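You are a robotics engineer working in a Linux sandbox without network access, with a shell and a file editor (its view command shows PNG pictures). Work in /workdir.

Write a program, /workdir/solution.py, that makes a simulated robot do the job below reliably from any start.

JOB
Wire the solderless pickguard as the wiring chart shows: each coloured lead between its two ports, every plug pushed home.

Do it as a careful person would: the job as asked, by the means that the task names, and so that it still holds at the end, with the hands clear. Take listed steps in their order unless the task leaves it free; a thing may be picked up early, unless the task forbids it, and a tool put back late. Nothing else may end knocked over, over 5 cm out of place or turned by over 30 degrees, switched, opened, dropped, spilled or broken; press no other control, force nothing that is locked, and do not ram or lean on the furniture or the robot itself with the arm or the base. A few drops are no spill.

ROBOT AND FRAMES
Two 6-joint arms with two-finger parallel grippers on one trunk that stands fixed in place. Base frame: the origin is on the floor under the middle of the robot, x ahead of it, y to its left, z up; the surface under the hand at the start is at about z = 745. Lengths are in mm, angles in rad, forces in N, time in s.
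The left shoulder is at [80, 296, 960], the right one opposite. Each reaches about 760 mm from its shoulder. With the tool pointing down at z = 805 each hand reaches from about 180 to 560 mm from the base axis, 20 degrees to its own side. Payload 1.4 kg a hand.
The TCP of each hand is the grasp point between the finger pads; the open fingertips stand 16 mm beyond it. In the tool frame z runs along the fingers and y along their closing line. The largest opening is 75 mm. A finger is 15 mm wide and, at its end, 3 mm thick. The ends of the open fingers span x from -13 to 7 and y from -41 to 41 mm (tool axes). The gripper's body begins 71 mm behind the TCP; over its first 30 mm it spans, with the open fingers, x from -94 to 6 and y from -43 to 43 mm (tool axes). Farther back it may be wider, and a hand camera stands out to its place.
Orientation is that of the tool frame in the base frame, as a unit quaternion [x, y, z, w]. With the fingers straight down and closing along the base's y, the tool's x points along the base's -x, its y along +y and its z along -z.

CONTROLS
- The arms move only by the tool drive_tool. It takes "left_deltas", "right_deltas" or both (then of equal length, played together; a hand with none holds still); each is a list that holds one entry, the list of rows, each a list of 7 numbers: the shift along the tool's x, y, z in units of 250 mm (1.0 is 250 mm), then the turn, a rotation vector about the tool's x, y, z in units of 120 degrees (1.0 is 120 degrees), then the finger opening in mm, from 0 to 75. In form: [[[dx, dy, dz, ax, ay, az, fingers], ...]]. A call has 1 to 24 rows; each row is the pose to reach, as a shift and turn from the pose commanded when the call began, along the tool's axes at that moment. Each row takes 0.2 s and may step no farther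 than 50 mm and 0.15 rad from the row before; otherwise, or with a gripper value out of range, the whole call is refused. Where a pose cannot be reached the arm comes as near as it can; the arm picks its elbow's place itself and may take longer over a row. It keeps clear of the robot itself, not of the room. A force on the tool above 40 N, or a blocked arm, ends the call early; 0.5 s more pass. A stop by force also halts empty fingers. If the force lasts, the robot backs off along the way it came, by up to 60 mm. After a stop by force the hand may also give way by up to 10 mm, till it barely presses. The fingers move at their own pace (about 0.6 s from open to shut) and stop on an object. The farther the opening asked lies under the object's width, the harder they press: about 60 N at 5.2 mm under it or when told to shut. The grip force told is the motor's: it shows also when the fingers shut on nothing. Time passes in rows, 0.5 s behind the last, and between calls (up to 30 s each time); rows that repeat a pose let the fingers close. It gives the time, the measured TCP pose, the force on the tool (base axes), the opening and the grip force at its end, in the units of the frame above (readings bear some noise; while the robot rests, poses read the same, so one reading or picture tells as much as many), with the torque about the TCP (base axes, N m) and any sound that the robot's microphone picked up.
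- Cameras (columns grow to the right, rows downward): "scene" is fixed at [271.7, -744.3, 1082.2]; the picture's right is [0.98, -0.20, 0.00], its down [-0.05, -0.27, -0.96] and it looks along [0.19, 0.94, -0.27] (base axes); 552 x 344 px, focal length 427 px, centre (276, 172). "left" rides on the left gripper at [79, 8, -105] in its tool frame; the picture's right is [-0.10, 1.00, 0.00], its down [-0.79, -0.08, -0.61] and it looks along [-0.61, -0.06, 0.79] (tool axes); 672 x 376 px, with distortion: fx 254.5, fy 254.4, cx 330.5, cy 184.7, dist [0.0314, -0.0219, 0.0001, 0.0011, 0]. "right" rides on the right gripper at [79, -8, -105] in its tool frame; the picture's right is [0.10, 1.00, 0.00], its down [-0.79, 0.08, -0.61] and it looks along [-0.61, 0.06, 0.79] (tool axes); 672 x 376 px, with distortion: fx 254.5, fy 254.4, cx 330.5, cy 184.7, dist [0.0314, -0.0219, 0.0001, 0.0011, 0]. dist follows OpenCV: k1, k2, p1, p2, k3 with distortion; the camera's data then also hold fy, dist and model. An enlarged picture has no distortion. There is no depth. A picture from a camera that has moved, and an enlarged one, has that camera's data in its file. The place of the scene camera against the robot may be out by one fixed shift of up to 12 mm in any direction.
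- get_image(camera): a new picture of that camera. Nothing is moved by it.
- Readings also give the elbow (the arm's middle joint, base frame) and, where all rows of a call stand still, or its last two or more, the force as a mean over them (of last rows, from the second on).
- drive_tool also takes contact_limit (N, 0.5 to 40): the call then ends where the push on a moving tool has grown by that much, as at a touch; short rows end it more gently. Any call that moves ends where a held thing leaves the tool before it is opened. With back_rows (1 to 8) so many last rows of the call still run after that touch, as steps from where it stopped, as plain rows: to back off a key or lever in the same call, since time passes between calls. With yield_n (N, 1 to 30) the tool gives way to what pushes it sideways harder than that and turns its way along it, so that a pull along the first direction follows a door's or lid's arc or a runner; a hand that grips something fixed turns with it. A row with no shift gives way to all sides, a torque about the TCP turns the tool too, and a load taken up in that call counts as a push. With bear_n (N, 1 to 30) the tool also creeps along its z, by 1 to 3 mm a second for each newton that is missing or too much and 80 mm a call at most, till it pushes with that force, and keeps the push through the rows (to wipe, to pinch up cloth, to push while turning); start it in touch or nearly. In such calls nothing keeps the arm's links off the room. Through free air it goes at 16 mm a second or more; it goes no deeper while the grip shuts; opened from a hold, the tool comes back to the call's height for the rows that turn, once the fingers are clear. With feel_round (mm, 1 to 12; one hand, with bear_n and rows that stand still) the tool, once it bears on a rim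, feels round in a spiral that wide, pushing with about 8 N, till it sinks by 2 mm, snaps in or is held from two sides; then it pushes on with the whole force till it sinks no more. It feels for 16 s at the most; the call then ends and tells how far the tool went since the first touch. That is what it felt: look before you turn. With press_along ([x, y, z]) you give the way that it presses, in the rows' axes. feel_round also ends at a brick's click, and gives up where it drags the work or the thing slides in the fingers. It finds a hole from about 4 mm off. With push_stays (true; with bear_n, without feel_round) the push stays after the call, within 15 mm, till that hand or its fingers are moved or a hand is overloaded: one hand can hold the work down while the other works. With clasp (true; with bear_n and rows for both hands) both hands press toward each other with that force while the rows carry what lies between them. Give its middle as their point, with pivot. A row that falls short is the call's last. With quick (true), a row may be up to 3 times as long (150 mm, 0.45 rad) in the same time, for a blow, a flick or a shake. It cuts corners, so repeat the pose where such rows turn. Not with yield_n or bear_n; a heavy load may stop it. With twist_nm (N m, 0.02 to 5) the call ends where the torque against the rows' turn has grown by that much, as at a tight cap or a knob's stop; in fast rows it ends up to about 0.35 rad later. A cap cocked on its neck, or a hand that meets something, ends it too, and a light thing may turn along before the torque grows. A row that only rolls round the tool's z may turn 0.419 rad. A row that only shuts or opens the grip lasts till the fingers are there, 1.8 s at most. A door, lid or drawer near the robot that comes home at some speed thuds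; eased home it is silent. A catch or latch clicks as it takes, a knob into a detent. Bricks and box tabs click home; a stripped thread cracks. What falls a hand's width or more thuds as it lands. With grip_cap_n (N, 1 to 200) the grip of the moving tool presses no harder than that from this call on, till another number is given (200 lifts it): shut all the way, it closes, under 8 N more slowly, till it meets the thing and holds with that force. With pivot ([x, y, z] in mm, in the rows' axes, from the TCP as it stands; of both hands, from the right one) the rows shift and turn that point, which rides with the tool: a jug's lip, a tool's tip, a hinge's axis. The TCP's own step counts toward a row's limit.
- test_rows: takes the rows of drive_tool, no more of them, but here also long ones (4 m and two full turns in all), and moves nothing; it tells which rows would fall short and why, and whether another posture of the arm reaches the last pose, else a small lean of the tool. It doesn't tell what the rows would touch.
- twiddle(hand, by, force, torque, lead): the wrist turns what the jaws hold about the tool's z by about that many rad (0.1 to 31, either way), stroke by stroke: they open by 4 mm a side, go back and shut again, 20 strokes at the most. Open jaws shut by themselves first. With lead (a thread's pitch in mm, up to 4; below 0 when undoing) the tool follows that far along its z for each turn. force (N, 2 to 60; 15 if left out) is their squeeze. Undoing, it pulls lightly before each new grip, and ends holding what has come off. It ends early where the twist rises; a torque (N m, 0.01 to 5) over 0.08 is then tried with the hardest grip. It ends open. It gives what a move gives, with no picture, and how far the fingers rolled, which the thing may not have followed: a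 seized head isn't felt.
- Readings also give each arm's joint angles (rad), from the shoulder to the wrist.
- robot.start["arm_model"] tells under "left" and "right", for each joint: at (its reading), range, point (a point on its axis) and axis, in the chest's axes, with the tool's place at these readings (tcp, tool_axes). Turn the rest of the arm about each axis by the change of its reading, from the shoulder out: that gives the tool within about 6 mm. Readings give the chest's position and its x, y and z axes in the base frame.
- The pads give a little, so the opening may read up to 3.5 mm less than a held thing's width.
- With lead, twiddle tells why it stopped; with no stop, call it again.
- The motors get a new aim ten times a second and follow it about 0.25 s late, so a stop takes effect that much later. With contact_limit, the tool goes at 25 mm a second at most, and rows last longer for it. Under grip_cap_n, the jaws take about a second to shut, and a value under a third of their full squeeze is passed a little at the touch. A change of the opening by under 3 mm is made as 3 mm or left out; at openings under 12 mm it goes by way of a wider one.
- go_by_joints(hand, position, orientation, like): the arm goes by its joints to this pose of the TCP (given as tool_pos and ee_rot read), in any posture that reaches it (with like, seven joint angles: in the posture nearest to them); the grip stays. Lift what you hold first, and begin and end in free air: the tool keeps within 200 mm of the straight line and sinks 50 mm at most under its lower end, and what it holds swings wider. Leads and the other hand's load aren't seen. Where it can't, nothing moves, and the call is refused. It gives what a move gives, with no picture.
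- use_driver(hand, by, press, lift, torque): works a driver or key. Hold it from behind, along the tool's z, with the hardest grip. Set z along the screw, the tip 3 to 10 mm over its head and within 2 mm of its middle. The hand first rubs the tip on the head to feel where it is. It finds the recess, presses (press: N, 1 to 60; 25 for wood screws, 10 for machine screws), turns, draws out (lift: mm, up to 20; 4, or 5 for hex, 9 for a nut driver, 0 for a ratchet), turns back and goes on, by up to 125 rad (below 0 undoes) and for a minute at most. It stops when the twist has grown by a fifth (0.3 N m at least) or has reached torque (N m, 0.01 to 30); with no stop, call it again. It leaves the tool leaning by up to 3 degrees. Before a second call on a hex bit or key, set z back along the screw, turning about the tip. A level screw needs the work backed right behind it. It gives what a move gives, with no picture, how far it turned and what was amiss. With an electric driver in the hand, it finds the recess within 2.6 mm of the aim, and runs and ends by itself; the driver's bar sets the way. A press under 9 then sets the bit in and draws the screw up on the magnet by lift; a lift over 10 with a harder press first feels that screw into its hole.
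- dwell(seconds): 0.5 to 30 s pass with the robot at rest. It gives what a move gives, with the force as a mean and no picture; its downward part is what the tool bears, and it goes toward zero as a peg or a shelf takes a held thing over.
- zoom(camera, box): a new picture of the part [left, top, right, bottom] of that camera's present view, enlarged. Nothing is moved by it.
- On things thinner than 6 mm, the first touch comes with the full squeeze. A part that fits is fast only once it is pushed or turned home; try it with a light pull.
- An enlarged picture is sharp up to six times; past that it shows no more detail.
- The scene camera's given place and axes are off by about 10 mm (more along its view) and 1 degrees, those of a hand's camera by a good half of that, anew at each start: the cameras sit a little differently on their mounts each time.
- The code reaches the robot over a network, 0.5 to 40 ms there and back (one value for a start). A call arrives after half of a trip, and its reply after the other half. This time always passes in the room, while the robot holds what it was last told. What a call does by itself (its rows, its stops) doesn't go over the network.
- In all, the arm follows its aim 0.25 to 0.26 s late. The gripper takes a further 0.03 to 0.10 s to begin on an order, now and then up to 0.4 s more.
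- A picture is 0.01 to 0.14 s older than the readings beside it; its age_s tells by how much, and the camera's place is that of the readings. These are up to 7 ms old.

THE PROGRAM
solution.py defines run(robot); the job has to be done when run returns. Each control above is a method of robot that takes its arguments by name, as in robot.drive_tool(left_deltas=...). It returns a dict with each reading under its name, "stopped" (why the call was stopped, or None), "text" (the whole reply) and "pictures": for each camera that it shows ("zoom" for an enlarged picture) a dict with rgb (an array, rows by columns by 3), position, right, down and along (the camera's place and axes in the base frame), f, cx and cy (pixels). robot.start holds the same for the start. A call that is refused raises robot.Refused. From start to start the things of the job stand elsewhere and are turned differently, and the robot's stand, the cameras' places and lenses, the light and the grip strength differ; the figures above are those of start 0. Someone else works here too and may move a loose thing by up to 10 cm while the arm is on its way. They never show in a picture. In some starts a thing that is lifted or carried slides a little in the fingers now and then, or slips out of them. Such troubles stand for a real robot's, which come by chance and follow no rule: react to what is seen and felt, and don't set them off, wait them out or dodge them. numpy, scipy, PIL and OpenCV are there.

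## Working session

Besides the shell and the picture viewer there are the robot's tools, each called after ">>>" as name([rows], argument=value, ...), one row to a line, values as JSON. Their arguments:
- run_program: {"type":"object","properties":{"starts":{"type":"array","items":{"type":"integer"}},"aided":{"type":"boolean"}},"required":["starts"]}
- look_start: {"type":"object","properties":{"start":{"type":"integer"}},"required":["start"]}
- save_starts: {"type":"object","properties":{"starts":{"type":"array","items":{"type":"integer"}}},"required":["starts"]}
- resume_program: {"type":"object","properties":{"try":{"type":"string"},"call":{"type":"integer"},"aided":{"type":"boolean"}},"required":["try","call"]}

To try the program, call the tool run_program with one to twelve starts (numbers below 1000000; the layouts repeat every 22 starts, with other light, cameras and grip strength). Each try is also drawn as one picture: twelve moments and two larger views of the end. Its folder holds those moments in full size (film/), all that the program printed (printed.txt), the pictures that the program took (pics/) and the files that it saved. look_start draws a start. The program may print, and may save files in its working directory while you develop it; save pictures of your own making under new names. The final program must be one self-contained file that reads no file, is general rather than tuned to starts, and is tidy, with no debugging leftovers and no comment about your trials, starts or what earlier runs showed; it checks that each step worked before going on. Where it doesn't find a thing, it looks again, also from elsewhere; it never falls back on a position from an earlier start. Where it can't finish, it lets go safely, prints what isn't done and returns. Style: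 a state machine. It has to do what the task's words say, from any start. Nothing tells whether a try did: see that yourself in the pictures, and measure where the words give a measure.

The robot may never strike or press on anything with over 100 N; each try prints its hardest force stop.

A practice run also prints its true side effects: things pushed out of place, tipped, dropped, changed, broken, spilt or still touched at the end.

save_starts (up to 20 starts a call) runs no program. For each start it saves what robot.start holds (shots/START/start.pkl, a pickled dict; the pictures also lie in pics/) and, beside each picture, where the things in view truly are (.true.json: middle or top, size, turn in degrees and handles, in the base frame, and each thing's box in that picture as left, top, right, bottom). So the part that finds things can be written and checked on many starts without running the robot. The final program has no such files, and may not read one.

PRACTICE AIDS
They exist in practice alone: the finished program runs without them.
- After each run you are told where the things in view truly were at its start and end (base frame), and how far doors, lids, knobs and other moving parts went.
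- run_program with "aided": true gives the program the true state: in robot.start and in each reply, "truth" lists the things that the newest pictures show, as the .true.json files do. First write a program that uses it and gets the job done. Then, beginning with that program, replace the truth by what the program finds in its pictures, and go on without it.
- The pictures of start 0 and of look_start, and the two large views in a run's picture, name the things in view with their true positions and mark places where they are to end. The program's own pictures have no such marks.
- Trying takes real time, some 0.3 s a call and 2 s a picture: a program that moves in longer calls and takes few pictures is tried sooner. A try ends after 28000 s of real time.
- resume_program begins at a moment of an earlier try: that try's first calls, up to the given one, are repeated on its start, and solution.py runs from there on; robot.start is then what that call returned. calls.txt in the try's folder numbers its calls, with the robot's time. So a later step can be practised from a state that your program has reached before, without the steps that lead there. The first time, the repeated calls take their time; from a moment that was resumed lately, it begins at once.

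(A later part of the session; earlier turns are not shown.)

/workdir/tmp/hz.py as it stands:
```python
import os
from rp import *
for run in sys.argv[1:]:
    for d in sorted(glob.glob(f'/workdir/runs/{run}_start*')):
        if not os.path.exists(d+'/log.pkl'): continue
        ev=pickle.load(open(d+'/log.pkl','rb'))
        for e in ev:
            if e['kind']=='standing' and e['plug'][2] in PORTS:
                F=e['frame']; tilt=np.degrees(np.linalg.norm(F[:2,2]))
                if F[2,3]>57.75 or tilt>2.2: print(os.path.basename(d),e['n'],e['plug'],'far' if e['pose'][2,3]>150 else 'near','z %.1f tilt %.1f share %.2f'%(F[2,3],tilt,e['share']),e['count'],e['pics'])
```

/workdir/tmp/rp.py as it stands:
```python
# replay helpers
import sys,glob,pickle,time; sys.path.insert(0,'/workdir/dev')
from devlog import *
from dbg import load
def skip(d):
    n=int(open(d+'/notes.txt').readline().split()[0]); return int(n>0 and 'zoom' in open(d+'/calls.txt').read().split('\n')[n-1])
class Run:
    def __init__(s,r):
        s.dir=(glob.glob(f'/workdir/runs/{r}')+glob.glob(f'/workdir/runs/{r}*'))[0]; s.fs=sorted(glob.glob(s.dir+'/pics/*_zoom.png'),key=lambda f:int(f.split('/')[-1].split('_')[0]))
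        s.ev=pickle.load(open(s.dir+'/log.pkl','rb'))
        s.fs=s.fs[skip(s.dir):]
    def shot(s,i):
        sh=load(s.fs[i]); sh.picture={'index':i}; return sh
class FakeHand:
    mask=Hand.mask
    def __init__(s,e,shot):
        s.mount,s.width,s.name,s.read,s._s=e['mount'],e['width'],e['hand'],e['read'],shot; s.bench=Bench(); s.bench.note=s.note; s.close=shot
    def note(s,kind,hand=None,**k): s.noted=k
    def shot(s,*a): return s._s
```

>>> run_program(starts=[334,335,351,344,343,365,387,409,336,358,349,331])

```text
start 334: the program ran to its end; ended at 1330 s after 1014 calls; force stops 1, the hardest at 40 N; side effects: none; picture: runs/041_start334/film.png
truly, at the start (base frame, mm): white lead middle [470.0, 176.0, 759.0]; white plug middle [390.0, 176.0, 758.0], turned 0.0 degrees; white plug middle [550.0, 176.0, 758.0], turned 180.0 degrees; yellow lead middle [470.0, 100.0, 759.0]; yellow plug middle [390.0, 100.0, 758.0], turned 0.0 degrees; yellow plug middle [550.0, 100.0, 758.0], turned 180.0 degrees; red lead middle [470.0, 214.0, 759.0]; red plug middle [390.0, 214.0, 758.0], turned 0.0 degrees; red plug middle [550.0, 214.0, 758.0], turned 180.0 degrees; blue lead middle [470.0, 138.0, 759.0]; blue plug middle [390.0, 138.0, 758.0], turned 0.0 degrees; blue plug middle [550.0, 138.0, 758.0], turned 180.0 degrees; green lead middle [470.0, -386.0, 759.0]; green plug middle [390.0, -386.0, 758.0], turned 0.0 degrees; green plug middle [550.0, -386.0, 758.0], turned 180.0 degrees; orange lead middle [470.0, -310.0, 759.0]
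truly, at the end (base frame, mm): white lead middle [489.0, 6.0, 795.0]; white plug middle [433.0, -6.0, 801.0], turned 0.0 degrees; white plug middle [490.0, -15.0, 801.0], turned 1.0 degrees; yellow lead middle [495.0, -39.0, 809.0]; yellow plug middle [433.0, -34.0, 801.0], turned 0.0 degrees; yellow plug middle [490.0, -73.0, 801.0], turned 0.0 degrees; red lead middle [495.0, -86.0, 806.0]; red plug middle [433.0, -62.0, 801.0], turned 0.0 degrees; red plug middle [490.0, -131.0, 801.0], turned 1.0 degrees; blue lead middle [473.0, -126.0, 804.0]; blue plug middle [433.0, -90.0, 801.0], turned 0.0 degrees; blue plug middle [450.0, -129.0, 801.0], turned 1.0 degrees; green lead middle [454.0, -157.0, 805.0]; green plug middle [413.0, -186.0, 801.0], turned 0.0 degrees; green plug middle [417.0, -143.0, 801.0], turned 1.0 degrees; orange lead middle [426.0, -233.0, 813.0]
All leads are wired and pushed home.

start 335: the program ran to its end; ended at 1095 s after 851 calls; force stops 0; side effects: none; picture: runs/041_start335/film.png
truly, at the start (base frame, mm): white lead middle [420.0, 176.0, 759.0]; white plug middle [340.0, 176.0, 758.0], turned 0.0 degrees; white plug middle [500.0, 176.0, 758.0], turned 180.0 degrees; yellow lead middle [420.0, 100.0, 759.0]; yellow plug middle [340.0, 100.0, 758.0], turned 0.0 degrees; yellow plug middle [500.0, 100.0, 758.0], turned 180.0 degrees; red lead middle [420.0, 214.0, 759.0]; red plug middle [340.0, 214.0, 758.0], turned 0.0 degrees; red plug middle [500.0, 214.0, 758.0], turned 180.0 degrees; blue lead middle [420.0, 138.0, 759.0]; blue plug middle [340.0, 138.0, 758.0], turned 0.0 degrees; blue plug middle [500.0, 138.0, 758.0], turned 180.0 degrees; green lead middle [420.0, -386.0, 759.0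]; green plug middle [340.0, -386.0, 758.0], turned 0.0 degrees; green plug middle [500.0, -386.0, 758.0], turned 180.0 degrees; orange lead middle [420.0, -310.0, 759.0]
truly, at the end (base frame, mm): white lead middle [439.0, 6.0, 795.0]; white plug middle [383.0, -6.0, 801.0], turned 0.0 degrees; white plug middle [440.0, -15.0, 801.0], turned 1.0 degrees; yellow lead middle [446.0, -39.0, 809.0]; yellow plug middle [383.0, -34.0, 801.0], turned 0.0 degrees; yellow plug middle [440.0, -73.0, 801.0], turned 1.0 degrees; red lead middle [445.0, -86.0, 807.0]; red plug middle [383.0, -62.0, 801.0], turned 0.0 degrees; red plug middle [440.0, -131.0, 801.0], turned 1.0 degrees; blue lead middle [421.0, -126.0, 799.0]; blue plug middle [383.0, -90.0, 801.0], turned 0.0 degrees; blue plug middle [400.0, -129.0, 801.0], turned 0.0 degrees; green lead middle [404.0, -156.0, 804.0]; green plug middle [363.0, -186.0, 801.0], turned 1.0 degrees; green plug middle [367.0, -143.0, 801.0], turned 1.0 degrees; orange lead middle [379.0, -231.0, 808.0]
All leads are wired and pushed home.

start 351: the program ran to its end; ended at 1308 s after 994 calls; force stops 0; side effects: none; picture: runs/041_start351/film.png
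truly, at the start (base frame, mm): white lead middle [420.0, 176.0, 759.0]; white plug middle [340.0, 176.0, 758.0], turned 0.0 degrees; white plug middle [500.0, 176.0, 758.0], turned 180.0 degrees; yellow lead middle [420.0, 100.0, 759.0]; yellow plug middle [340.0, 100.0, 758.0], turned 0.0 degrees; yellow plug middle [500.0, 100.0, 758.0], turned 180.0 degrees; red lead middle [420.0, 214.0, 759.0]; red plug middle [340.0, 214.0, 758.0], turned 0.0 degrees; red plug middle [500.0, 214.0, 758.0], turned 180.0 degrees; blue lead middle [420.0, 138.0, 759.0]; blue plug middle [340.0, 138.0, 758.0], turned 0.0 degrees; blue plug middle [500.0, 138.0, 758.0], turned 180.0 degrees; green lead middle [420.0, -386.0, 759.0]; green plug middle [340.0, -386.0, 758.0], turned 0.0 degrees; green plug middle [500.0, -386.0, 758.0], turned 180.0 degrees; orange lead middle [420.0, -310.0, 759.0]
truly, at the end (base frame, mm): white lead middle [440.0, 6.0, 795.0]; white plug middle [383.0, -6.0, 801.0], turned 0.0 degrees; white plug middle [440.0, -15.0, 801.0], turned 0.0 degrees; yellow lead middle [445.0, -40.0, 801.0]; yellow plug middle [383.0, -34.0, 801.0], turned 0.0 degrees; yellow plug middle [440.0, -73.0, 801.0], turned 0.0 degrees; red lead middle [445.0, -86.0, 807.0]; red plug middle [383.0, -62.0, 801.0], turned 0.0 degrees; red plug middle [440.0, -131.0, 801.0], turned 0.0 degrees; blue lead middle [421.0, -126.0, 798.0]; blue plug middle [383.0, -90.0, 801.0], turned 0.0 degrees; blue plug middle [400.0, -129.0, 801.0], turned 1.0 degrees; green lead middle [403.0, -155.0, 807.0]; green plug middle [363.0, -186.0, 801.0], turned 1.0 degrees; green plug middle [367.0, -143.0, 801.0], turned 1.0 degrees; orange lead middle [376.0, -233.0, 815.0]
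All leads are wired and pushed home.

start 344: the program ran to its end; ended at 1133 s after 858 calls; force stops 0; side effects: none; picture: runs/041_start344/film.png
truly, at the start (base frame, mm): white lead middle [470.0, 226.0, 759.0]; white plug middle [390.0, 226.0, 758.0], turned 0.0 degrees; white plug middle [550.0, 226.0, 758.0], turned 180.0 degrees; yellow lead middle [470.0, 150.0, 759.0]; yellow plug middle [390.0, 150.0, 758.0], turned 0.0 degrees; yellow plug middle [550.0, 150.0, 758.0], turned 180.0 degrees; red lead middle [470.0, 264.0, 759.0]; red plug middle [390.0, 264.0, 758.0], turned 0.0 degrees; red plug middle [550.0, 264.0, 758.0], turned 180.0 degrees; blue lead middle [470.0, 188.0, 759.0]; blue plug middle [390.0, 188.0, 758.0], turned 0.0 degrees; blue plug middle [550.0, 188.0, 758.0], turned 180.0 degrees; green lead middle [470.0, -336.0, 759.0]; green plug middle [390.0, -336.0, 758.0], turned 0.0 degrees; green plug middle [550.0, -336.0, 758.0], turned 180.0 degrees; orange lead middle [470.0, -260.0, 759.0]
truly, at the end (base frame, mm): white lead middle [489.0, 57.0, 796.0]; white plug middle [433.0, 44.0, 801.0], turned 0.0 degrees; white plug middle [490.0, 35.0, 801.0], turned 1.0 degrees; yellow lead middle [495.0, 10.0, 801.0]; yellow plug middle [433.0, 16.0, 801.0], turned 0.0 degrees; yellow plug middle [490.0, -23.0, 801.0], turned 1.0 degrees; red lead middle [495.0, -36.0, 807.0]; red plug middle [433.0, -12.0, 801.0], turned 0.0 degrees; red plug middle [490.0, -81.0, 801.0], turned 1.0 degrees; blue lead middle [471.0, -76.0, 798.0]; blue plug middle [433.0, -40.0, 801.0], turned 0.0 degrees; blue plug middle [450.0, -79.0, 801.0], turned 1.0 degrees; green lead middle [454.0, -106.0, 805.0];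 green plug middle [413.0, -136.0, 801.0], turned 1.0 degrees; green plug middle [417.0, -93.0, 801.0], turned 1.0 degrees; orange lead middle [429.0, -181.0, 809.0]
All leads are wired and pushed home.

start 343: the program ran to its end; ended at 1052 s after 691 calls; force stops 0; side effects: none; picture: runs/041_start343/film.png
truly, at the start (base frame, mm): white lead middle [370.0, 326.0, 759.0]; white plug middle [290.0, 326.0, 758.0], turned 0.0 degrees; white plug middle [450.0, 326.0, 758.0], turned -180.0 degrees; yellow lead middle [370.0, 250.0, 759.0]; yellow plug middle [290.0, 250.0, 758.0], turned 0.0 degrees; yellow plug middle [450.0, 250.0, 758.0], turned -180.0 degrees; red lead middle [370.0, 364.0, 759.0]; red plug middle [290.0, 364.0, 758.0], turned 0.0 degrees; red plug middle [450.0, 364.0, 758.0], turned -180.0 degrees; blue lead middle [370.0, 288.0, 759.0]; blue plug middle [290.0, 288.0, 758.0], turned 0.0 degrees; blue plug middle [450.0, 288.0, 758.0], turned -180.0 degrees; green lead middle [370.0, -236.0, 759.0]; green plug middle [290.0, -236.0, 758.0], turned 0.0 degrees; green plug middle [450.0, -236.0, 758.0], turned -180.0 degrees; orange lead middle [370.0, -160.0, 759.0]
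truly, at the end (base frame, mm): white lead middle [390.0, 156.0, 796.0]; white plug middle [333.0, 144.0, 801.0], turned 0.0 degrees; white plug middle [390.0, 135.0, 801.0], turned 1.0 degrees; yellow lead middle [394.0, 112.0, 810.0]; yellow plug middle [333.0, 116.0, 801.0], turned 1.0 degrees; yellow plug middle [390.0, 77.0, 801.0], turned 1.0 degrees; red lead middle [395.0, 64.0, 807.0]; red plug middle [333.0, 88.0, 801.0], turned 0.0 degrees; red plug middle [390.0, 19.0, 801.0], turned 1.0 degrees; blue lead middle [371.0, 24.0, 799.0]; blue plug middle [333.0, 60.0, 801.0], turned 0.0 degrees; blue plug middle [350.0, 21.0, 801.0], turned 1.0 degrees; green lead middle [343.0, -27.0, 791.0]; green plug middle [313.0, -36.0, 801.0], turned 1.0 degrees; green plug middle [317.0, 7.0, 801.0], turned 0.0 degrees; orange lead middle [322.0, -86.0, 793.0]
the purple plug is not in rack -80 -319
the purple plug is not in rack +80 -319
All leads are wired and pushed home.

start 365: the program ran to its end; ended at 1058 s after 698 calls; force stops 0; side effects: none; picture: runs/041_start365/film.png
truly, at the start (base frame, mm): white lead middle [370.0, 326.0, 759.0]; white plug middle [290.0, 326.0, 758.0], turned 0.0 degrees; white plug middle [450.0, 326.0, 758.0], turned -180.0 degrees; yellow lead middle [370.0, 250.0, 759.0]; yellow plug middle [290.0, 250.0, 758.0], turned 0.0 degrees; yellow plug middle [450.0, 250.0, 758.0], turned -180.0 degrees; red lead middle [370.0, 364.0, 759.0]; red plug middle [290.0, 364.0, 758.0], turned 0.0 degrees; red plug middle [450.0, 364.0, 758.0], turned -180.0 degrees; blue lead middle [370.0, 288.0, 759.0]; blue plug middle [290.0, 288.0, 758.0], turned 0.0 degrees; blue plug middle [450.0, 288.0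, 758.0], turned -180.0 degrees; green lead middle [370.0, -236.0, 759.0]; green plug middle [290.0, -236.0, 758.0], turned 0.0 degrees; green plug middle [450.0, -236.0, 758.0], turned -180.0 degrees; orange lead middle [370.0, -160.0, 759.0]
truly, at the end (base frame, mm): white lead middle [390.0, 156.0, 795.0]; white plug middle [333.0, 144.0, 801.0], turned 0.0 degrees; white plug middle [390.0, 135.0, 801.0], turned 1.0 degrees; yellow lead middle [395.0, 112.0, 810.0]; yellow plug middle [333.0, 116.0, 801.0], turned 0.0 degrees; yellow plug middle [390.0, 77.0, 801.0], turned 1.0 degrees; red lead middle [395.0, 64.0, 807.0]; red plug middle [333.0, 88.0, 801.0], turned 0.0 degrees; red plug middle [390.0, 19.0, 801.0], turned 1.0 degrees; blue lead middle [371.0, 24.0, 798.0]; blue plug middle [333.0, 60.0, 801.0], turned 0.0 degrees; blue plug middle [350.0, 21.0, 801.0], turned 1.0 degrees; green lead middle [343.0, -27.0, 791.0]; green plug middle [313.0, -36.0, 801.0], turned 1.0 degrees; green plug middle [317.0, 7.0, 801.0], turned 0.0 degrees; orange lead middle [321.0, -86.0, 793.0]
LOWER: the right camera does not recognise the board
the purple plug is not in rack -80 -319
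the purple plug is not in rack +80 -319
All leads are wired and pushed home.

start 387: the program ran to its end; ended at 1699 s after 1201 calls; force stops 2, the hardest at 40 N; side effects: none; picture: runs/041_start387/film.png
truly, at the start (base frame, mm): white lead middle [370.0, 326.0, 759.0]; white plug middle [290.0, 326.0, 758.0], turned 0.0 degrees; white plug middle [450.0, 326.0, 758.0], turned 180.0 degrees; yellow lead middle [370.0, 250.0, 759.0]; yellow plug middle [290.0, 250.0, 758.0], turned 0.0 degrees; yellow plug middle [450.0, 250.0, 758.0], turned 180.0 degrees; red lead middle [370.0, 364.0, 759.0]; red plug middle [290.0, 364.0, 758.0], turned 0.0 degrees; red plug middle [450.0, 364.0, 758.0], turned 180.0 degrees; blue lead middle [370.0, 288.0, 759.0]; blue plug middle [290.0, 288.0, 758.0], turned 0.0 degrees; blue plug middle [450.0, 288.0, 758.0], turned 180.0 degrees; green lead middle [370.0, -236.0, 759.0]; green plug middle [290.0, -236.0, 758.0], turned 0.0 degrees; green plug middle [450.0, -236.0, 758.0], turned 180.0 degrees; orange lead middle [370.0, -160.0, 759.0]
truly, at the end (base frame, mm): white lead middle [390.0, 156.0, 795.0]; white plug middle [333.0, 144.0, 801.0], turned 1.0 degrees; white plug middle [390.0, 135.0, 801.0], turned 1.0 degrees; yellow lead middle [395.0, 111.0, 809.0]; yellow plug middle [333.0, 116.0, 801.0], turned 1.0 degrees; yellow plug middle [390.0, 77.0, 801.0], turned 1.0 degrees; red lead middle [395.0, 64.0, 807.0]; red plug middle [333.0, 88.0, 801.0], turned 1.0 degrees; red plug middle [390.0, 19.0, 801.0], turned 1.0 degrees; blue lead middle [371.0, 26.0, 804.0]; blue plug middle [333.0, 60.0, 801.0], turned 0.0 degrees; blue plug middle [350.0, 21.0, 801.0], turned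 1.0 degrees; green lead middle [356.0, -11.0, 803.0]; green plug middle [313.0, -36.0, 801.0], turned 0.0 degrees; green plug middle [317.0, 7.0, 801.0], turned 0.0 degrees; orange lead middle [322.0, -86.0, 794.0]
SEAT: the purple plug does not go into JACK SIG
SEAT: stopped in row 18 (right hand): the force on the tool passed its limit at 40 N (the readings are from after the stop); the commanded pose is now the measured one
SEAT: the purple plug does not go into TREBLE IN
All leads are wired and pushed home.

start 409: the program ran to its end; ended at 1039 s after 685 calls; force stops 0; side effects: none; picture: runs/041_start409/film.png
truly, at the start (base frame, mm): white lead middle [370.0, 326.0, 759.0]; white plug middle [290.0, 326.0, 758.0], turned 0.0 degrees; white plug middle [450.0, 326.0, 758.0], turned 180.0 degrees; yellow lead middle [370.0, 250.0, 759.0]; yellow plug middle [290.0, 250.0, 758.0], turned 0.0 degrees; yellow plug middle [450.0, 250.0, 758.0], turned 180.0 degrees; red lead middle [370.0, 364.0, 759.0]; red plug middle [290.0, 364.0, 758.0], turned 0.0 degrees; red plug middle [450.0, 364.0, 758.0], turned 180.0 degrees; blue lead middle [370.0, 288.0, 759.0]; blue plug middle [290.0, 288.0, 758.0], turned 0.0 degrees; blue plug middle [450.0, 288.0, 758.0], turned 180.0 degrees; green lead middle [370.0, -236.0, 759.0]; green plug middle [290.0, -236.0, 758.0], turned 0.0 degrees; green plug middle [450.0, -236.0, 758.0], turned 180.0 degrees; orange lead middle [370.0, -160.0, 759.0]
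truly, at the end (base frame, mm): white lead middle [390.0, 156.0, 795.0]; white plug middle [333.0, 144.0, 801.0], turned 0.0 degrees; white plug middle [390.0, 135.0, 801.0], turned 1.0 degrees; yellow lead middle [395.0, 112.0, 810.0]; yellow plug middle [333.0, 116.0, 801.0], turned 1.0 degrees; yellow plug middle [390.0, 77.0, 801.0], turned 1.0 degrees; red lead middle [395.0, 64.0, 807.0]; red plug middle [333.0, 88.0, 801.0], turned 0.0 degrees; red plug middle [390.0, 19.0, 801.0], turned 1.0 degrees; blue lead middle [371.0, 24.0, 798.0]; blue plug middle [333.0, 60.0, 801.0], turned 0.0 degrees; blue plug middle [350.0, 21.0, 801.0], turned 1.0 degrees; green lead middle [343.0, -27.0, 791.0]; green plug middle [313.0, -36.0, 801.0], turned 1.0 degrees; green plug middle [317.0, 7.0, 801.0], turned 0.0 degrees; orange lead middle [322.0, -85.0, 793.0]
the purple plug is not in rack -80 -319
the purple plug is not in rack +80 -319
All leads are wired and pushed home.

start 336: the program ran to its end; ended at 1114 s after 750 calls; force stops 0; side effects: none; picture: runs/041_start336/film.png
truly, at the start (base frame, mm): white lead middle [420.0, 326.0, 759.0]; white plug middle [340.0, 326.0, 758.0], turned 0.0 degrees; white plug middle [500.0, 326.0, 758.0], turned 180.0 degrees; yellow lead middle [420.0, 250.0, 759.0]; yellow plug middle [340.0, 250.0, 758.0], turned 0.0 degrees; yellow plug middle [500.0, 250.0, 758.0], turned 180.0 degrees; red lead middle [420.0, 377.0, 760.0]; red plug middle [350.0, 395.0, 745.0], turned -165.0 degrees; red plug middle [500.0, 364.0, 759.0], turned 180.0 degrees; blue lead middle [420.0, 288.0, 759.0]; blue plug middle [340.0, 288.0, 758.0], turned 0.0 degrees; blue plug middle [500.0, 288.0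, 758.0], turned 180.0 degrees; green lead middle [420.0, -236.0, 759.0]; green plug middle [340.0, -236.0, 758.0], turned 0.0 degrees; green plug middle [500.0, -236.0, 758.0], turned 180.0 degrees; orange lead middle [420.0, -160.0, 759.0]
truly, at the end (base frame, mm): white lead middle [436.0, 133.0, 815.0]; white plug middle [440.0, 135.0, 801.0], turned 0.0 degrees; white plug middle [383.0, 144.0, 801.0], turned 1.0 degrees; yellow lead middle [441.0, 116.0, 806.0]; yellow plug middle [383.0, 116.0, 801.0], turned 0.0 degrees; yellow plug middle [440.0, 77.0, 801.0], turned 1.0 degrees; red lead middle [431.0, 50.0, 793.0]; red plug middle [440.0, 19.0, 801.0], turned 1.0 degrees; red plug middle [383.0, 88.0, 801.0], turned 0.0 degrees; blue lead middle [420.0, 24.0, 798.0]; blue plug middle [383.0, 60.0, 801.0], turned 0.0 degrees; blue plug middle [400.0, 21.0, 801.0], turned 1.0 degrees; green lead middle [394.0, -27.0, 791.0]; green plug middle [363.0, -36.0, 801.0], turned 1.0 degrees; green plug middle [367.0, 7.0, 801.0], turned 0.0 degrees; orange lead middle [372.0, -86.0, 793.0]
the red plug is not in rack -80 +319
All leads are wired and pushed home.

start 358: the program ran to its end; ended at 1089 s after 717 calls; force stops 0; side effects: none; picture: runs/041_start358/film.png
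truly, at the start (base frame, mm): white lead middle [420.0, 326.0, 759.0]; white plug middle [340.0, 326.0, 758.0], turned 0.0 degrees; white plug middle [500.0, 326.0, 758.0], turned -180.0 degrees; yellow lead middle [420.0, 250.0, 759.0]; yellow plug middle [340.0, 250.0, 758.0], turned 0.0 degrees; yellow plug middle [500.0, 250.0, 758.0], turned -180.0 degrees; red lead middle [419.0, 377.0, 760.0]; red plug middle [350.0, 395.0, 745.0], turned -165.0 degrees; red plug middle [500.0, 364.0, 759.0], turned 180.0 degrees; blue lead middle [420.0, 288.0, 759.0]; blue plug middle [340.0, 288.0, 758.0], turned 0.0 degrees; blue plug middle [500.0, 288.0, 758.0], turned -180.0 degrees; green lead middle [420.0, -236.0, 759.0]; green plug middle [340.0, -236.0, 758.0], turned 0.0 degrees; green plug middle [500.0, -236.0, 758.0], turned -180.0 degrees; orange lead middle [420.0, -160.0, 759.0]
truly, at the end (base frame, mm): white lead middle [437.0, 134.0, 815.0]; white plug middle [440.0, 135.0, 801.0], turned 0.0 degrees; white plug middle [383.0, 144.0, 801.0], turned 1.0 degrees; yellow lead middle [440.0, 116.0, 806.0]; yellow plug middle [383.0, 116.0, 801.0], turned 1.0 degrees; yellow plug middle [440.0, 77.0, 801.0], turned 1.0 degrees; red lead middle [444.0, 61.0, 808.0]; red plug middle [440.0, 19.0, 801.0], turned 2.0 degrees; red plug middle [383.0, 88.0, 801.0], turned 1.0 degrees; blue lead middle [420.0, 24.0, 798.0]; blue plug middle [383.0, 60.0, 801.0], turned 0.0 degrees; blue plug middle [400.0, 21.0, 801.0], turned 1.0 degrees; green lead middle [393.0, -27.0, 791.0]; green plug middle [363.0, -36.0, 801.0], turned 1.0 degrees; green plug middle [367.0, 7.0, 801.0], turned 0.0 degrees; orange lead middle [371.0, -86.0, 793.0]
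the red plug is not in rack -80 +319
All leads are wired and pushed home.

start 349: the program ran to its end; ended at 916 s after 675 calls; force stops 0; side effects: none; picture: runs/041_start349/film.png
truly, at the start (base frame, mm): white lead middle [420.0, 376.0, 759.0]; white plug middle [340.0, 376.0, 758.0], turned 0.0 degrees; white plug middle [500.0, 376.0, 758.0], turned 180.0 degrees; yellow lead middle [420.0, 300.0, 759.0]; yellow plug middle [340.0, 300.0, 758.0], turned 0.0 degrees; yellow plug middle [500.0, 300.0, 758.0], turned 180.0 degrees; red lead middle [420.0, 414.0, 759.0]; red plug middle [340.0, 414.0, 758.0], turned 0.0 degrees; red plug middle [500.0, 414.0, 758.0], turned 180.0 degrees; blue lead middle [420.0, 338.0, 759.0]; blue plug middle [340.0, 338.0, 758.0], turned 0.0 degrees; blue plug middle [500.0, 338.0, 758.0], turned 180.0 degrees; green lead middle [420.0, -186.0, 759.0]; green plug middle [340.0, -186.0, 758.0], turned 0.0 degrees; green plug middle [500.0, -186.0, 758.0], turned 180.0 degrees; orange lead middle [420.0, -110.0, 759.0]
truly, at the end (base frame, mm): white lead middle [433.0, 172.0, 812.0]; white plug middle [440.0, 185.0, 801.0], turned 1.0 degrees; white plug middle [383.0, 194.0, 801.0], turned 1.0 degrees; yellow lead middle [436.0, 140.0, 816.0]; yellow plug middle [440.0, 127.0, 801.0], turned 1.0 degrees; yellow plug middle [383.0, 166.0, 801.0], turned 1.0 degrees; red lead middle [444.0, 110.0, 807.0]; red plug middle [383.0, 138.0, 801.0], turned 1.0 degrees; red plug middle [440.0, 69.0, 801.0], turned 1.0 degrees; blue lead middle [420.0, 74.0, 798.0]; blue plug middle [383.0, 110.0, 801.0], turned 1.0 degrees; blue plug middle [400.0, 71.0, 801.0], turned 1.0 degrees; green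 lead middle [394.0, 23.0, 791.0]; green plug middle [363.0, 14.0, 801.0], turned 1.0 degrees; green plug middle [367.0, 57.0, 801.0], turned 0.0 degrees; orange lead middle [372.0, -36.0, 793.0]
All leads are wired and pushed home.

start 331: the program ran to its end; ended at 886 s after 648 calls; force stops 0; side effects: none; picture: runs/041_start331/film.png
truly, at the start (base frame, mm): white lead middle [470.0, 276.0, 759.0]; white plug middle [390.0, 276.0, 758.0], turned 0.0 degrees; white plug middle [550.0, 276.0, 758.0], turned 180.0 degrees; yellow lead middle [470.0, 200.0, 759.0]; yellow plug middle [390.0, 200.0, 758.0], turned 0.0 degrees; yellow plug middle [550.0, 200.0, 758.0], turned 180.0 degrees; red lead middle [470.0, 314.0, 759.0]; red plug middle [390.0, 314.0, 758.0], turned 0.0 degrees; red plug middle [550.0, 314.0, 758.0], turned 180.0 degrees; blue lead middle [470.0, 238.0, 759.0]; blue plug middle [390.0, 238.0, 758.0], turned 0.0 degrees; blue plug middle [550.0, 238.0, 758.0], turned 180.0 degrees; green lead middle [470.0, -286.0, 759.0]; green plug middle [390.0, -286.0, 758.0], turned 0.0 degrees; green plug middle [550.0, -286.0, 758.0], turned 180.0 degrees; orange lead middle [470.0, -210.0, 759.0]
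truly, at the end (base frame, mm): white lead middle [484.0, 72.0, 812.0]; white plug middle [490.0, 85.0, 801.0], turned 1.0 degrees; white plug middle [433.0, 94.0, 801.0], turned 1.0 degrees; yellow lead middle [491.0, 66.0, 805.0]; yellow plug middle [433.0, 66.0, 801.0], turned 0.0 degrees; yellow plug middle [490.0, 27.0, 801.0], turned 1.0 degrees; red lead middle [495.0, 14.0, 807.0]; red plug middle [433.0, 38.0, 801.0], turned 0.0 degrees; red plug middle [490.0, -31.0, 801.0], turned 1.0 degrees; blue lead middle [470.0, -26.0, 798.0]; blue plug middle [433.0, 10.0, 801.0], turned 0.0 degrees; blue plug middle [450.0, -29.0, 801.0], turned 1.0 degrees; green lead middle [444.0, -77.0, 791.0]; green plug middle [413.0, -86.0, 801.0], turned 1.0 degrees; green plug middle [417.0, -43.0, 801.0], turned 0.0 degrees; orange lead middle [422.0, -136.0, 794.0]
All leads are wired and pushed home.
```

```bash
cd /workdir; ls; ls tries 2>/dev/null | tail -20; cat tmp/s.sh; wc -l dev/*.py
```

```text
dev
old
pics
runs
shots
solution.py
start0
tmp
# s.sh run_start from to : notes between call numbers
awk -v a=$2 -v b=$3 '$1>=a && $1<=b' /workdir/runs/$1/notes.txt | grep -v "drive \[.stops so far[^,]*,[^,]*\] None" | cut -c1-${4:-190}
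   130 dev/bench.py
    18 dev/dbg.py
    77 dev/devlog.py
   156 dev/geo.py
   278 dev/hand.py
   305 dev/machine.py
   221 dev/model.py
   308 dev/pair.py
   164 dev/plan.py
   226 dev/plugs.py
   308 dev/skills.py
   151 dev/vision.py
    64 dev/xp.py
  2406 total
```

```bash
cd /workdir; python tmp/ins.py 041 2>&1 | tail -40; cd tmp; python hz.py 041 2>&1 | tail -40
```

```text
285 257
0 14 227 ok 0.95 F [-1.84  0.03  9.21] turn [0.01 0.17 0.  ] nose [ 0.13 -0.04 -7.46] [0.42 0.13 0.37]
14 18 9 ok 1.00 F [-1.89  0.31  6.01] turn [0.1  0.   0.08] nose [ 0.54 -0.01 -7.54] [0.44 0.16 0.5 ]
18 22 18 ok 0.61 F [-2.65  0.18  7.22] turn [ 0.11 -0.02 -0.23] nose [ 0.46 -0.05 -7.44] [0.45 0.14 0.25]
22 26 29 ok 0.66 F [-3.12  0.51  4.27] turn [ 0.12 -0.   -0.2 ] nose [ 0.18  0.02 -7.3 ] [0.36 0.13 0.22]
26 40 2 ok 1.00 F [-3.35 -1.65  6.2 ] turn [-0.4  -0.29  0.43] nose [ 0.39  0.01 -7.45] [0.04 0.01 0.1 ]
041_start343 278 r lean 11 elbow 2.12 nose [-0.7  -0.15  0.68] F [ 0.5  0.  -0.9] push 27 turn [-0.3   0.7   0.55] move [-0.7  -0.02 -6.31]
041_start387 266 r lean 11 elbow 2.13 nose [-0.62  0.14  0.65] F [ 0.3 -0.3 -0.3] push 26 turn [-0.14  0.22  0.22] move [-2.56 -0.67 -7.1 ]
041_start387 421 r lean 11 elbow 1.63 nose [ 0.34 -0.05 -2.78] F [-2.4 -2.3  3.9] push 26 turn [-0.25  0.34  0.21] move [ -0.88  -0.57 -10.3 ]
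041_start387 431 r lean 11 elbow 1.62 nose [ 0.35 -1.62 -0.94] F [ 0.9 -0.6  4.1] push 26 turn [0.41 0.83 0.27] move [ 0.09 -3.46 -7.68]
041_start387 441 r lean 10 elbow 1.60 nose [ 0.64 -1.88 -0.74] F [-2.9 -1.8  1.4] push 25 turn [-0.35  0.57 -0.03] move [-0.09 -2.51 -6.29]
041_start387 452 r lean 10 elbow 1.59 nose [ 0.97 -0.7  -0.25] F [-2.1 -1.6  3.5] push 27 turn [-0.24  0.23  0.1 ] move [-1.89 -2.32 -6.68]
041_start387 462 r lean 10 elbow 1.60 nose [ 2.45  4.85 -0.3 ] F [-0.2 -0.7  5.9] push 23 turn [ 1.52 -0.51 -0.11] move [ 3.33  2.13 -5.55]
041_start387 472 r lean 10 elbow 1.60 nose [ 2.79 -5.25  0.11] F [ 0.4 -2.2  6.8] push 24 turn [-0.81 -0.01  0.05] move [ 0.52 -6.32 -5.92]
041_start387 483 r lean 10 elbow 1.60 nose [ 2.09 -5.28  0.06] F [-2.9 -3.6  5. ] push 27 turn [-0.59 -0.13  0.18] move [ 1.1  -4.35 -5.56]
041_start387 494 r lean 10 elbow 1.59 nose [ 4.33  3.79 -0.19] F [-1.3 -1.2  4.6] push 25 turn [ 0.71 -0.66 -0.06] move [ 2.67  1.62 -5.43]
041_start387 507 r lean 14 elbow 1.61 nose [-1.21  3.07 -0.53] F [-0.6 -0.1  2.6] push 24 turn [ 0.7  -0.33  0.06] move [-0.11  2.74 -5.12]
041_start387 528 r lean 23 elbow 1.96 nose [ 0.41 -0.14 -5.12] F [-1.7 -1.3  1.5] push 23 turn [ 0.04 -0.21  0.47] move [  0.43  -0.41 -10.99]
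041_start387 537 r lean 22 elbow 1.98 nose [1.13 0.27 2.88] F [-0.5 -0.9  0.7] push 28 turn [-0.12  1.29  0.44] move [ 0.05 -1.75 -5.49]
041_start387 546 r lean 22 elbow 2.00 nose [ 0.59 -0.63  1.2 ] F [-0.5 -1.  -0.8] push 28 turn [-0.39 -0.6   0.28] move [-1.06 -1.08 -5.78]
041_start387 555 r lean 22 elbow 2.00 nose [1.24 0.43 0.34] F [-0.4 -1.3  0.3] push 27 turn [-0.04  0.34  0.11] move [-0.45 -1.55 -6.89]
041_start387 565 r lean 22 elbow 2.01 nose [-0.56 -0.22 -3.98] F [ 0.2 -1.7  1.9] push 24 turn [-0.2  -1.07  0.55] move [-0.44  0.07 -9.96]
041_start387 574 r lean 20 elbow 1.98 nose [2.36 1.17 3.69] F [-0.2 -0.9  0.2] push 29 turn [-0.42 -0.11  0.39] move [-0.29 -0.65 -5.69]
041_start387 584 r lean 23 elbow 2.00 nose [-1.32 -0.31 -3.51] F [-1.8 -1.6 -4. ] push 26 turn [-0.18 -0.82  0.43] move [-1.75 -0.14 -9.9 ]
041_start387 593 r lean 20 elbow 1.96 nose [2.77 0.11 2.84] F [-0.9 -1.2  3.5] push 27 turn [-0.03  2.    0.45] move [-1.05 -2.14 -5.91]
041_start387 617 r lean 22 elbow 1.99 nose [ 1.   -0.29  1.33] F [-0.6 -1.   0.2] push 27 turn [-0.08  0.    0.45] move [-0.88 -1.27 -6.87]
041_start387 626 r lean 22 elbow 2.00 nose [ 0.42 -1.05  1.04] F [-0.7 -0.6 -0.6] push 28 turn [-0.42 -0.58  0.39] move [ 0.51 -1.05 -5.98]
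041_start387 635 r lean 24 elbow 2.02 nose [-0.97 -0.02 -0.45] F [-0.1  1.5 -0.6] push 26 turn [-0.5  -0.92  0.84] move [-1.    0.21 -7.4 ]
041_start387 644 r lean 23 elbow 2.00 nose [2.01 0.27 0.86] F [ 0.   0.  -0.8] push 27 turn [-0.21  1.18  0.3 ] move [ 0.01 -0.64 -6.92]
041_start387 655 r lean 22 elbow 2.03 nose [ 0.01 -0.17 -4.29] F [-0.1 -0.8 -1.7] push 26 turn [-0.43 -0.12  0.38] move [ -0.83  -0.73 -11.18]
041_start387 664 r lean 23 elbow 1.98 nose [1.38 0.67 2.78] F [-0.4 -1.4  0.9] push 28 turn [-0.49  0.82  0.6 ] move [-0.07 -1.86 -5.39]
041_start387 673 r lean 22 elbow 2.02 nose [ 2.19 -0.65  1.45] F [-0.8 -1.1 -0.3] push 24 turn [-0.42 -1.4   0.51] move [ 0.33 -0.18 -4.57]
041_start387 682 r lean 22 elbow 1.99 nose [ 1.1  -0.18  0.98] F [-0.5 -0.5 -0.8] push 27 turn [0.16 0.01 0.38] move [-1.28 -0.06 -5.6 ]
041_start387 692 r lean 23 elbow 2.02 nose [-0.68 -0.24 -3.86] F [-1.2 -1.1 -4.9] push 23 turn [-0.25  0.23  0.53] move [  0.35  -1.15 -11.61]
041_start334 998 ('red', 1, 'BRIDGE') far z 52.8 tilt 7.9 share 0.44 75 [416]
041_start334 1005 ('black', 1, 'BATTERY') far z 57.0 tilt 2.7 share 0.51 179 [421]
041_start335 550 ('orange', 1, 'BASS') far z 58.2 tilt 0.9 share 0.78 179 [230]
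041_start335 825 ('red', 1, 'BRIDGE') far z 61.6 tilt 3.6 share 0.57 23 [350]
041_start335 832 ('black', 1, 'BATTERY') far z 56.9 tilt 3.6 share 0.61 179 [355]
041_start335 835 ('green', 1, 'VOLUME TONE') far z 57.9 tilt 0.7 share 0.70 179 [358]
041_start336 739 ('green', 1, 'VOLUME TONE') far z 57.5 tilt 4.7 share 0.23 179 [287]
041_start343 683 ('black', 1, 'BATTERY') far z 56.9 tilt 3.0 share 0.74 179 [269]
041_start344 552 ('black', 1, 'BATTERY') far z 57.0 tilt 2.5 share 0.63 162 [227]
041_start344 555 ('green', 1, 'VOLUME TONE') far z 57.4 tilt 3.6 share 0.31 179 [230]
041_start344 844 ('black', 1, 'BATTERY') far z 56.9 tilt 2.9 share 0.64 179 [353]
041_start351 702 ('orange', 1, 'TREBLE OUT') far z 57.0 tilt 6.8 share 0.44 179 [295]
041_start351 703 ('black', 1, 'BATTERY') far z 57.0 tilt 3.7 share 0.53 179 [296]
041_start351 985 ('black', 1, 'BATTERY') far z 57.2 tilt 3.3 share 0.55 179 [418]
041_start358 706 ('green', 1, 'VOLUME TONE') far z 58.9 tilt 0.6 share 0.28 179 [271]
041_start365 679 ('black', 1, 'BATTERY') far z 57.4 tilt 3.0 share 0.72 179 [267]
041_start365 681 ('green', 1, 'VOLUME TONE') far z 61.3 tilt 0.8 share 0.39 179 [269]
041_start387 1187 ('black', 1, 'BATTERY') far z 56.6 tilt 2.3 share 0.73 179 [468]
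041_start387 1189 ('green', 1, 'VOLUME TONE') far z 57.6 tilt 4.2 share 0.25 179 [470]
041_start409 669 ('orange', 1, 'BASS') far z 58.0 tilt 0.7 share 0.66 179 [261]
041_start409 672 ('black', 1, 'BATTERY') far z 56.5 tilt 2.6 share 0.57 179 [264]
```

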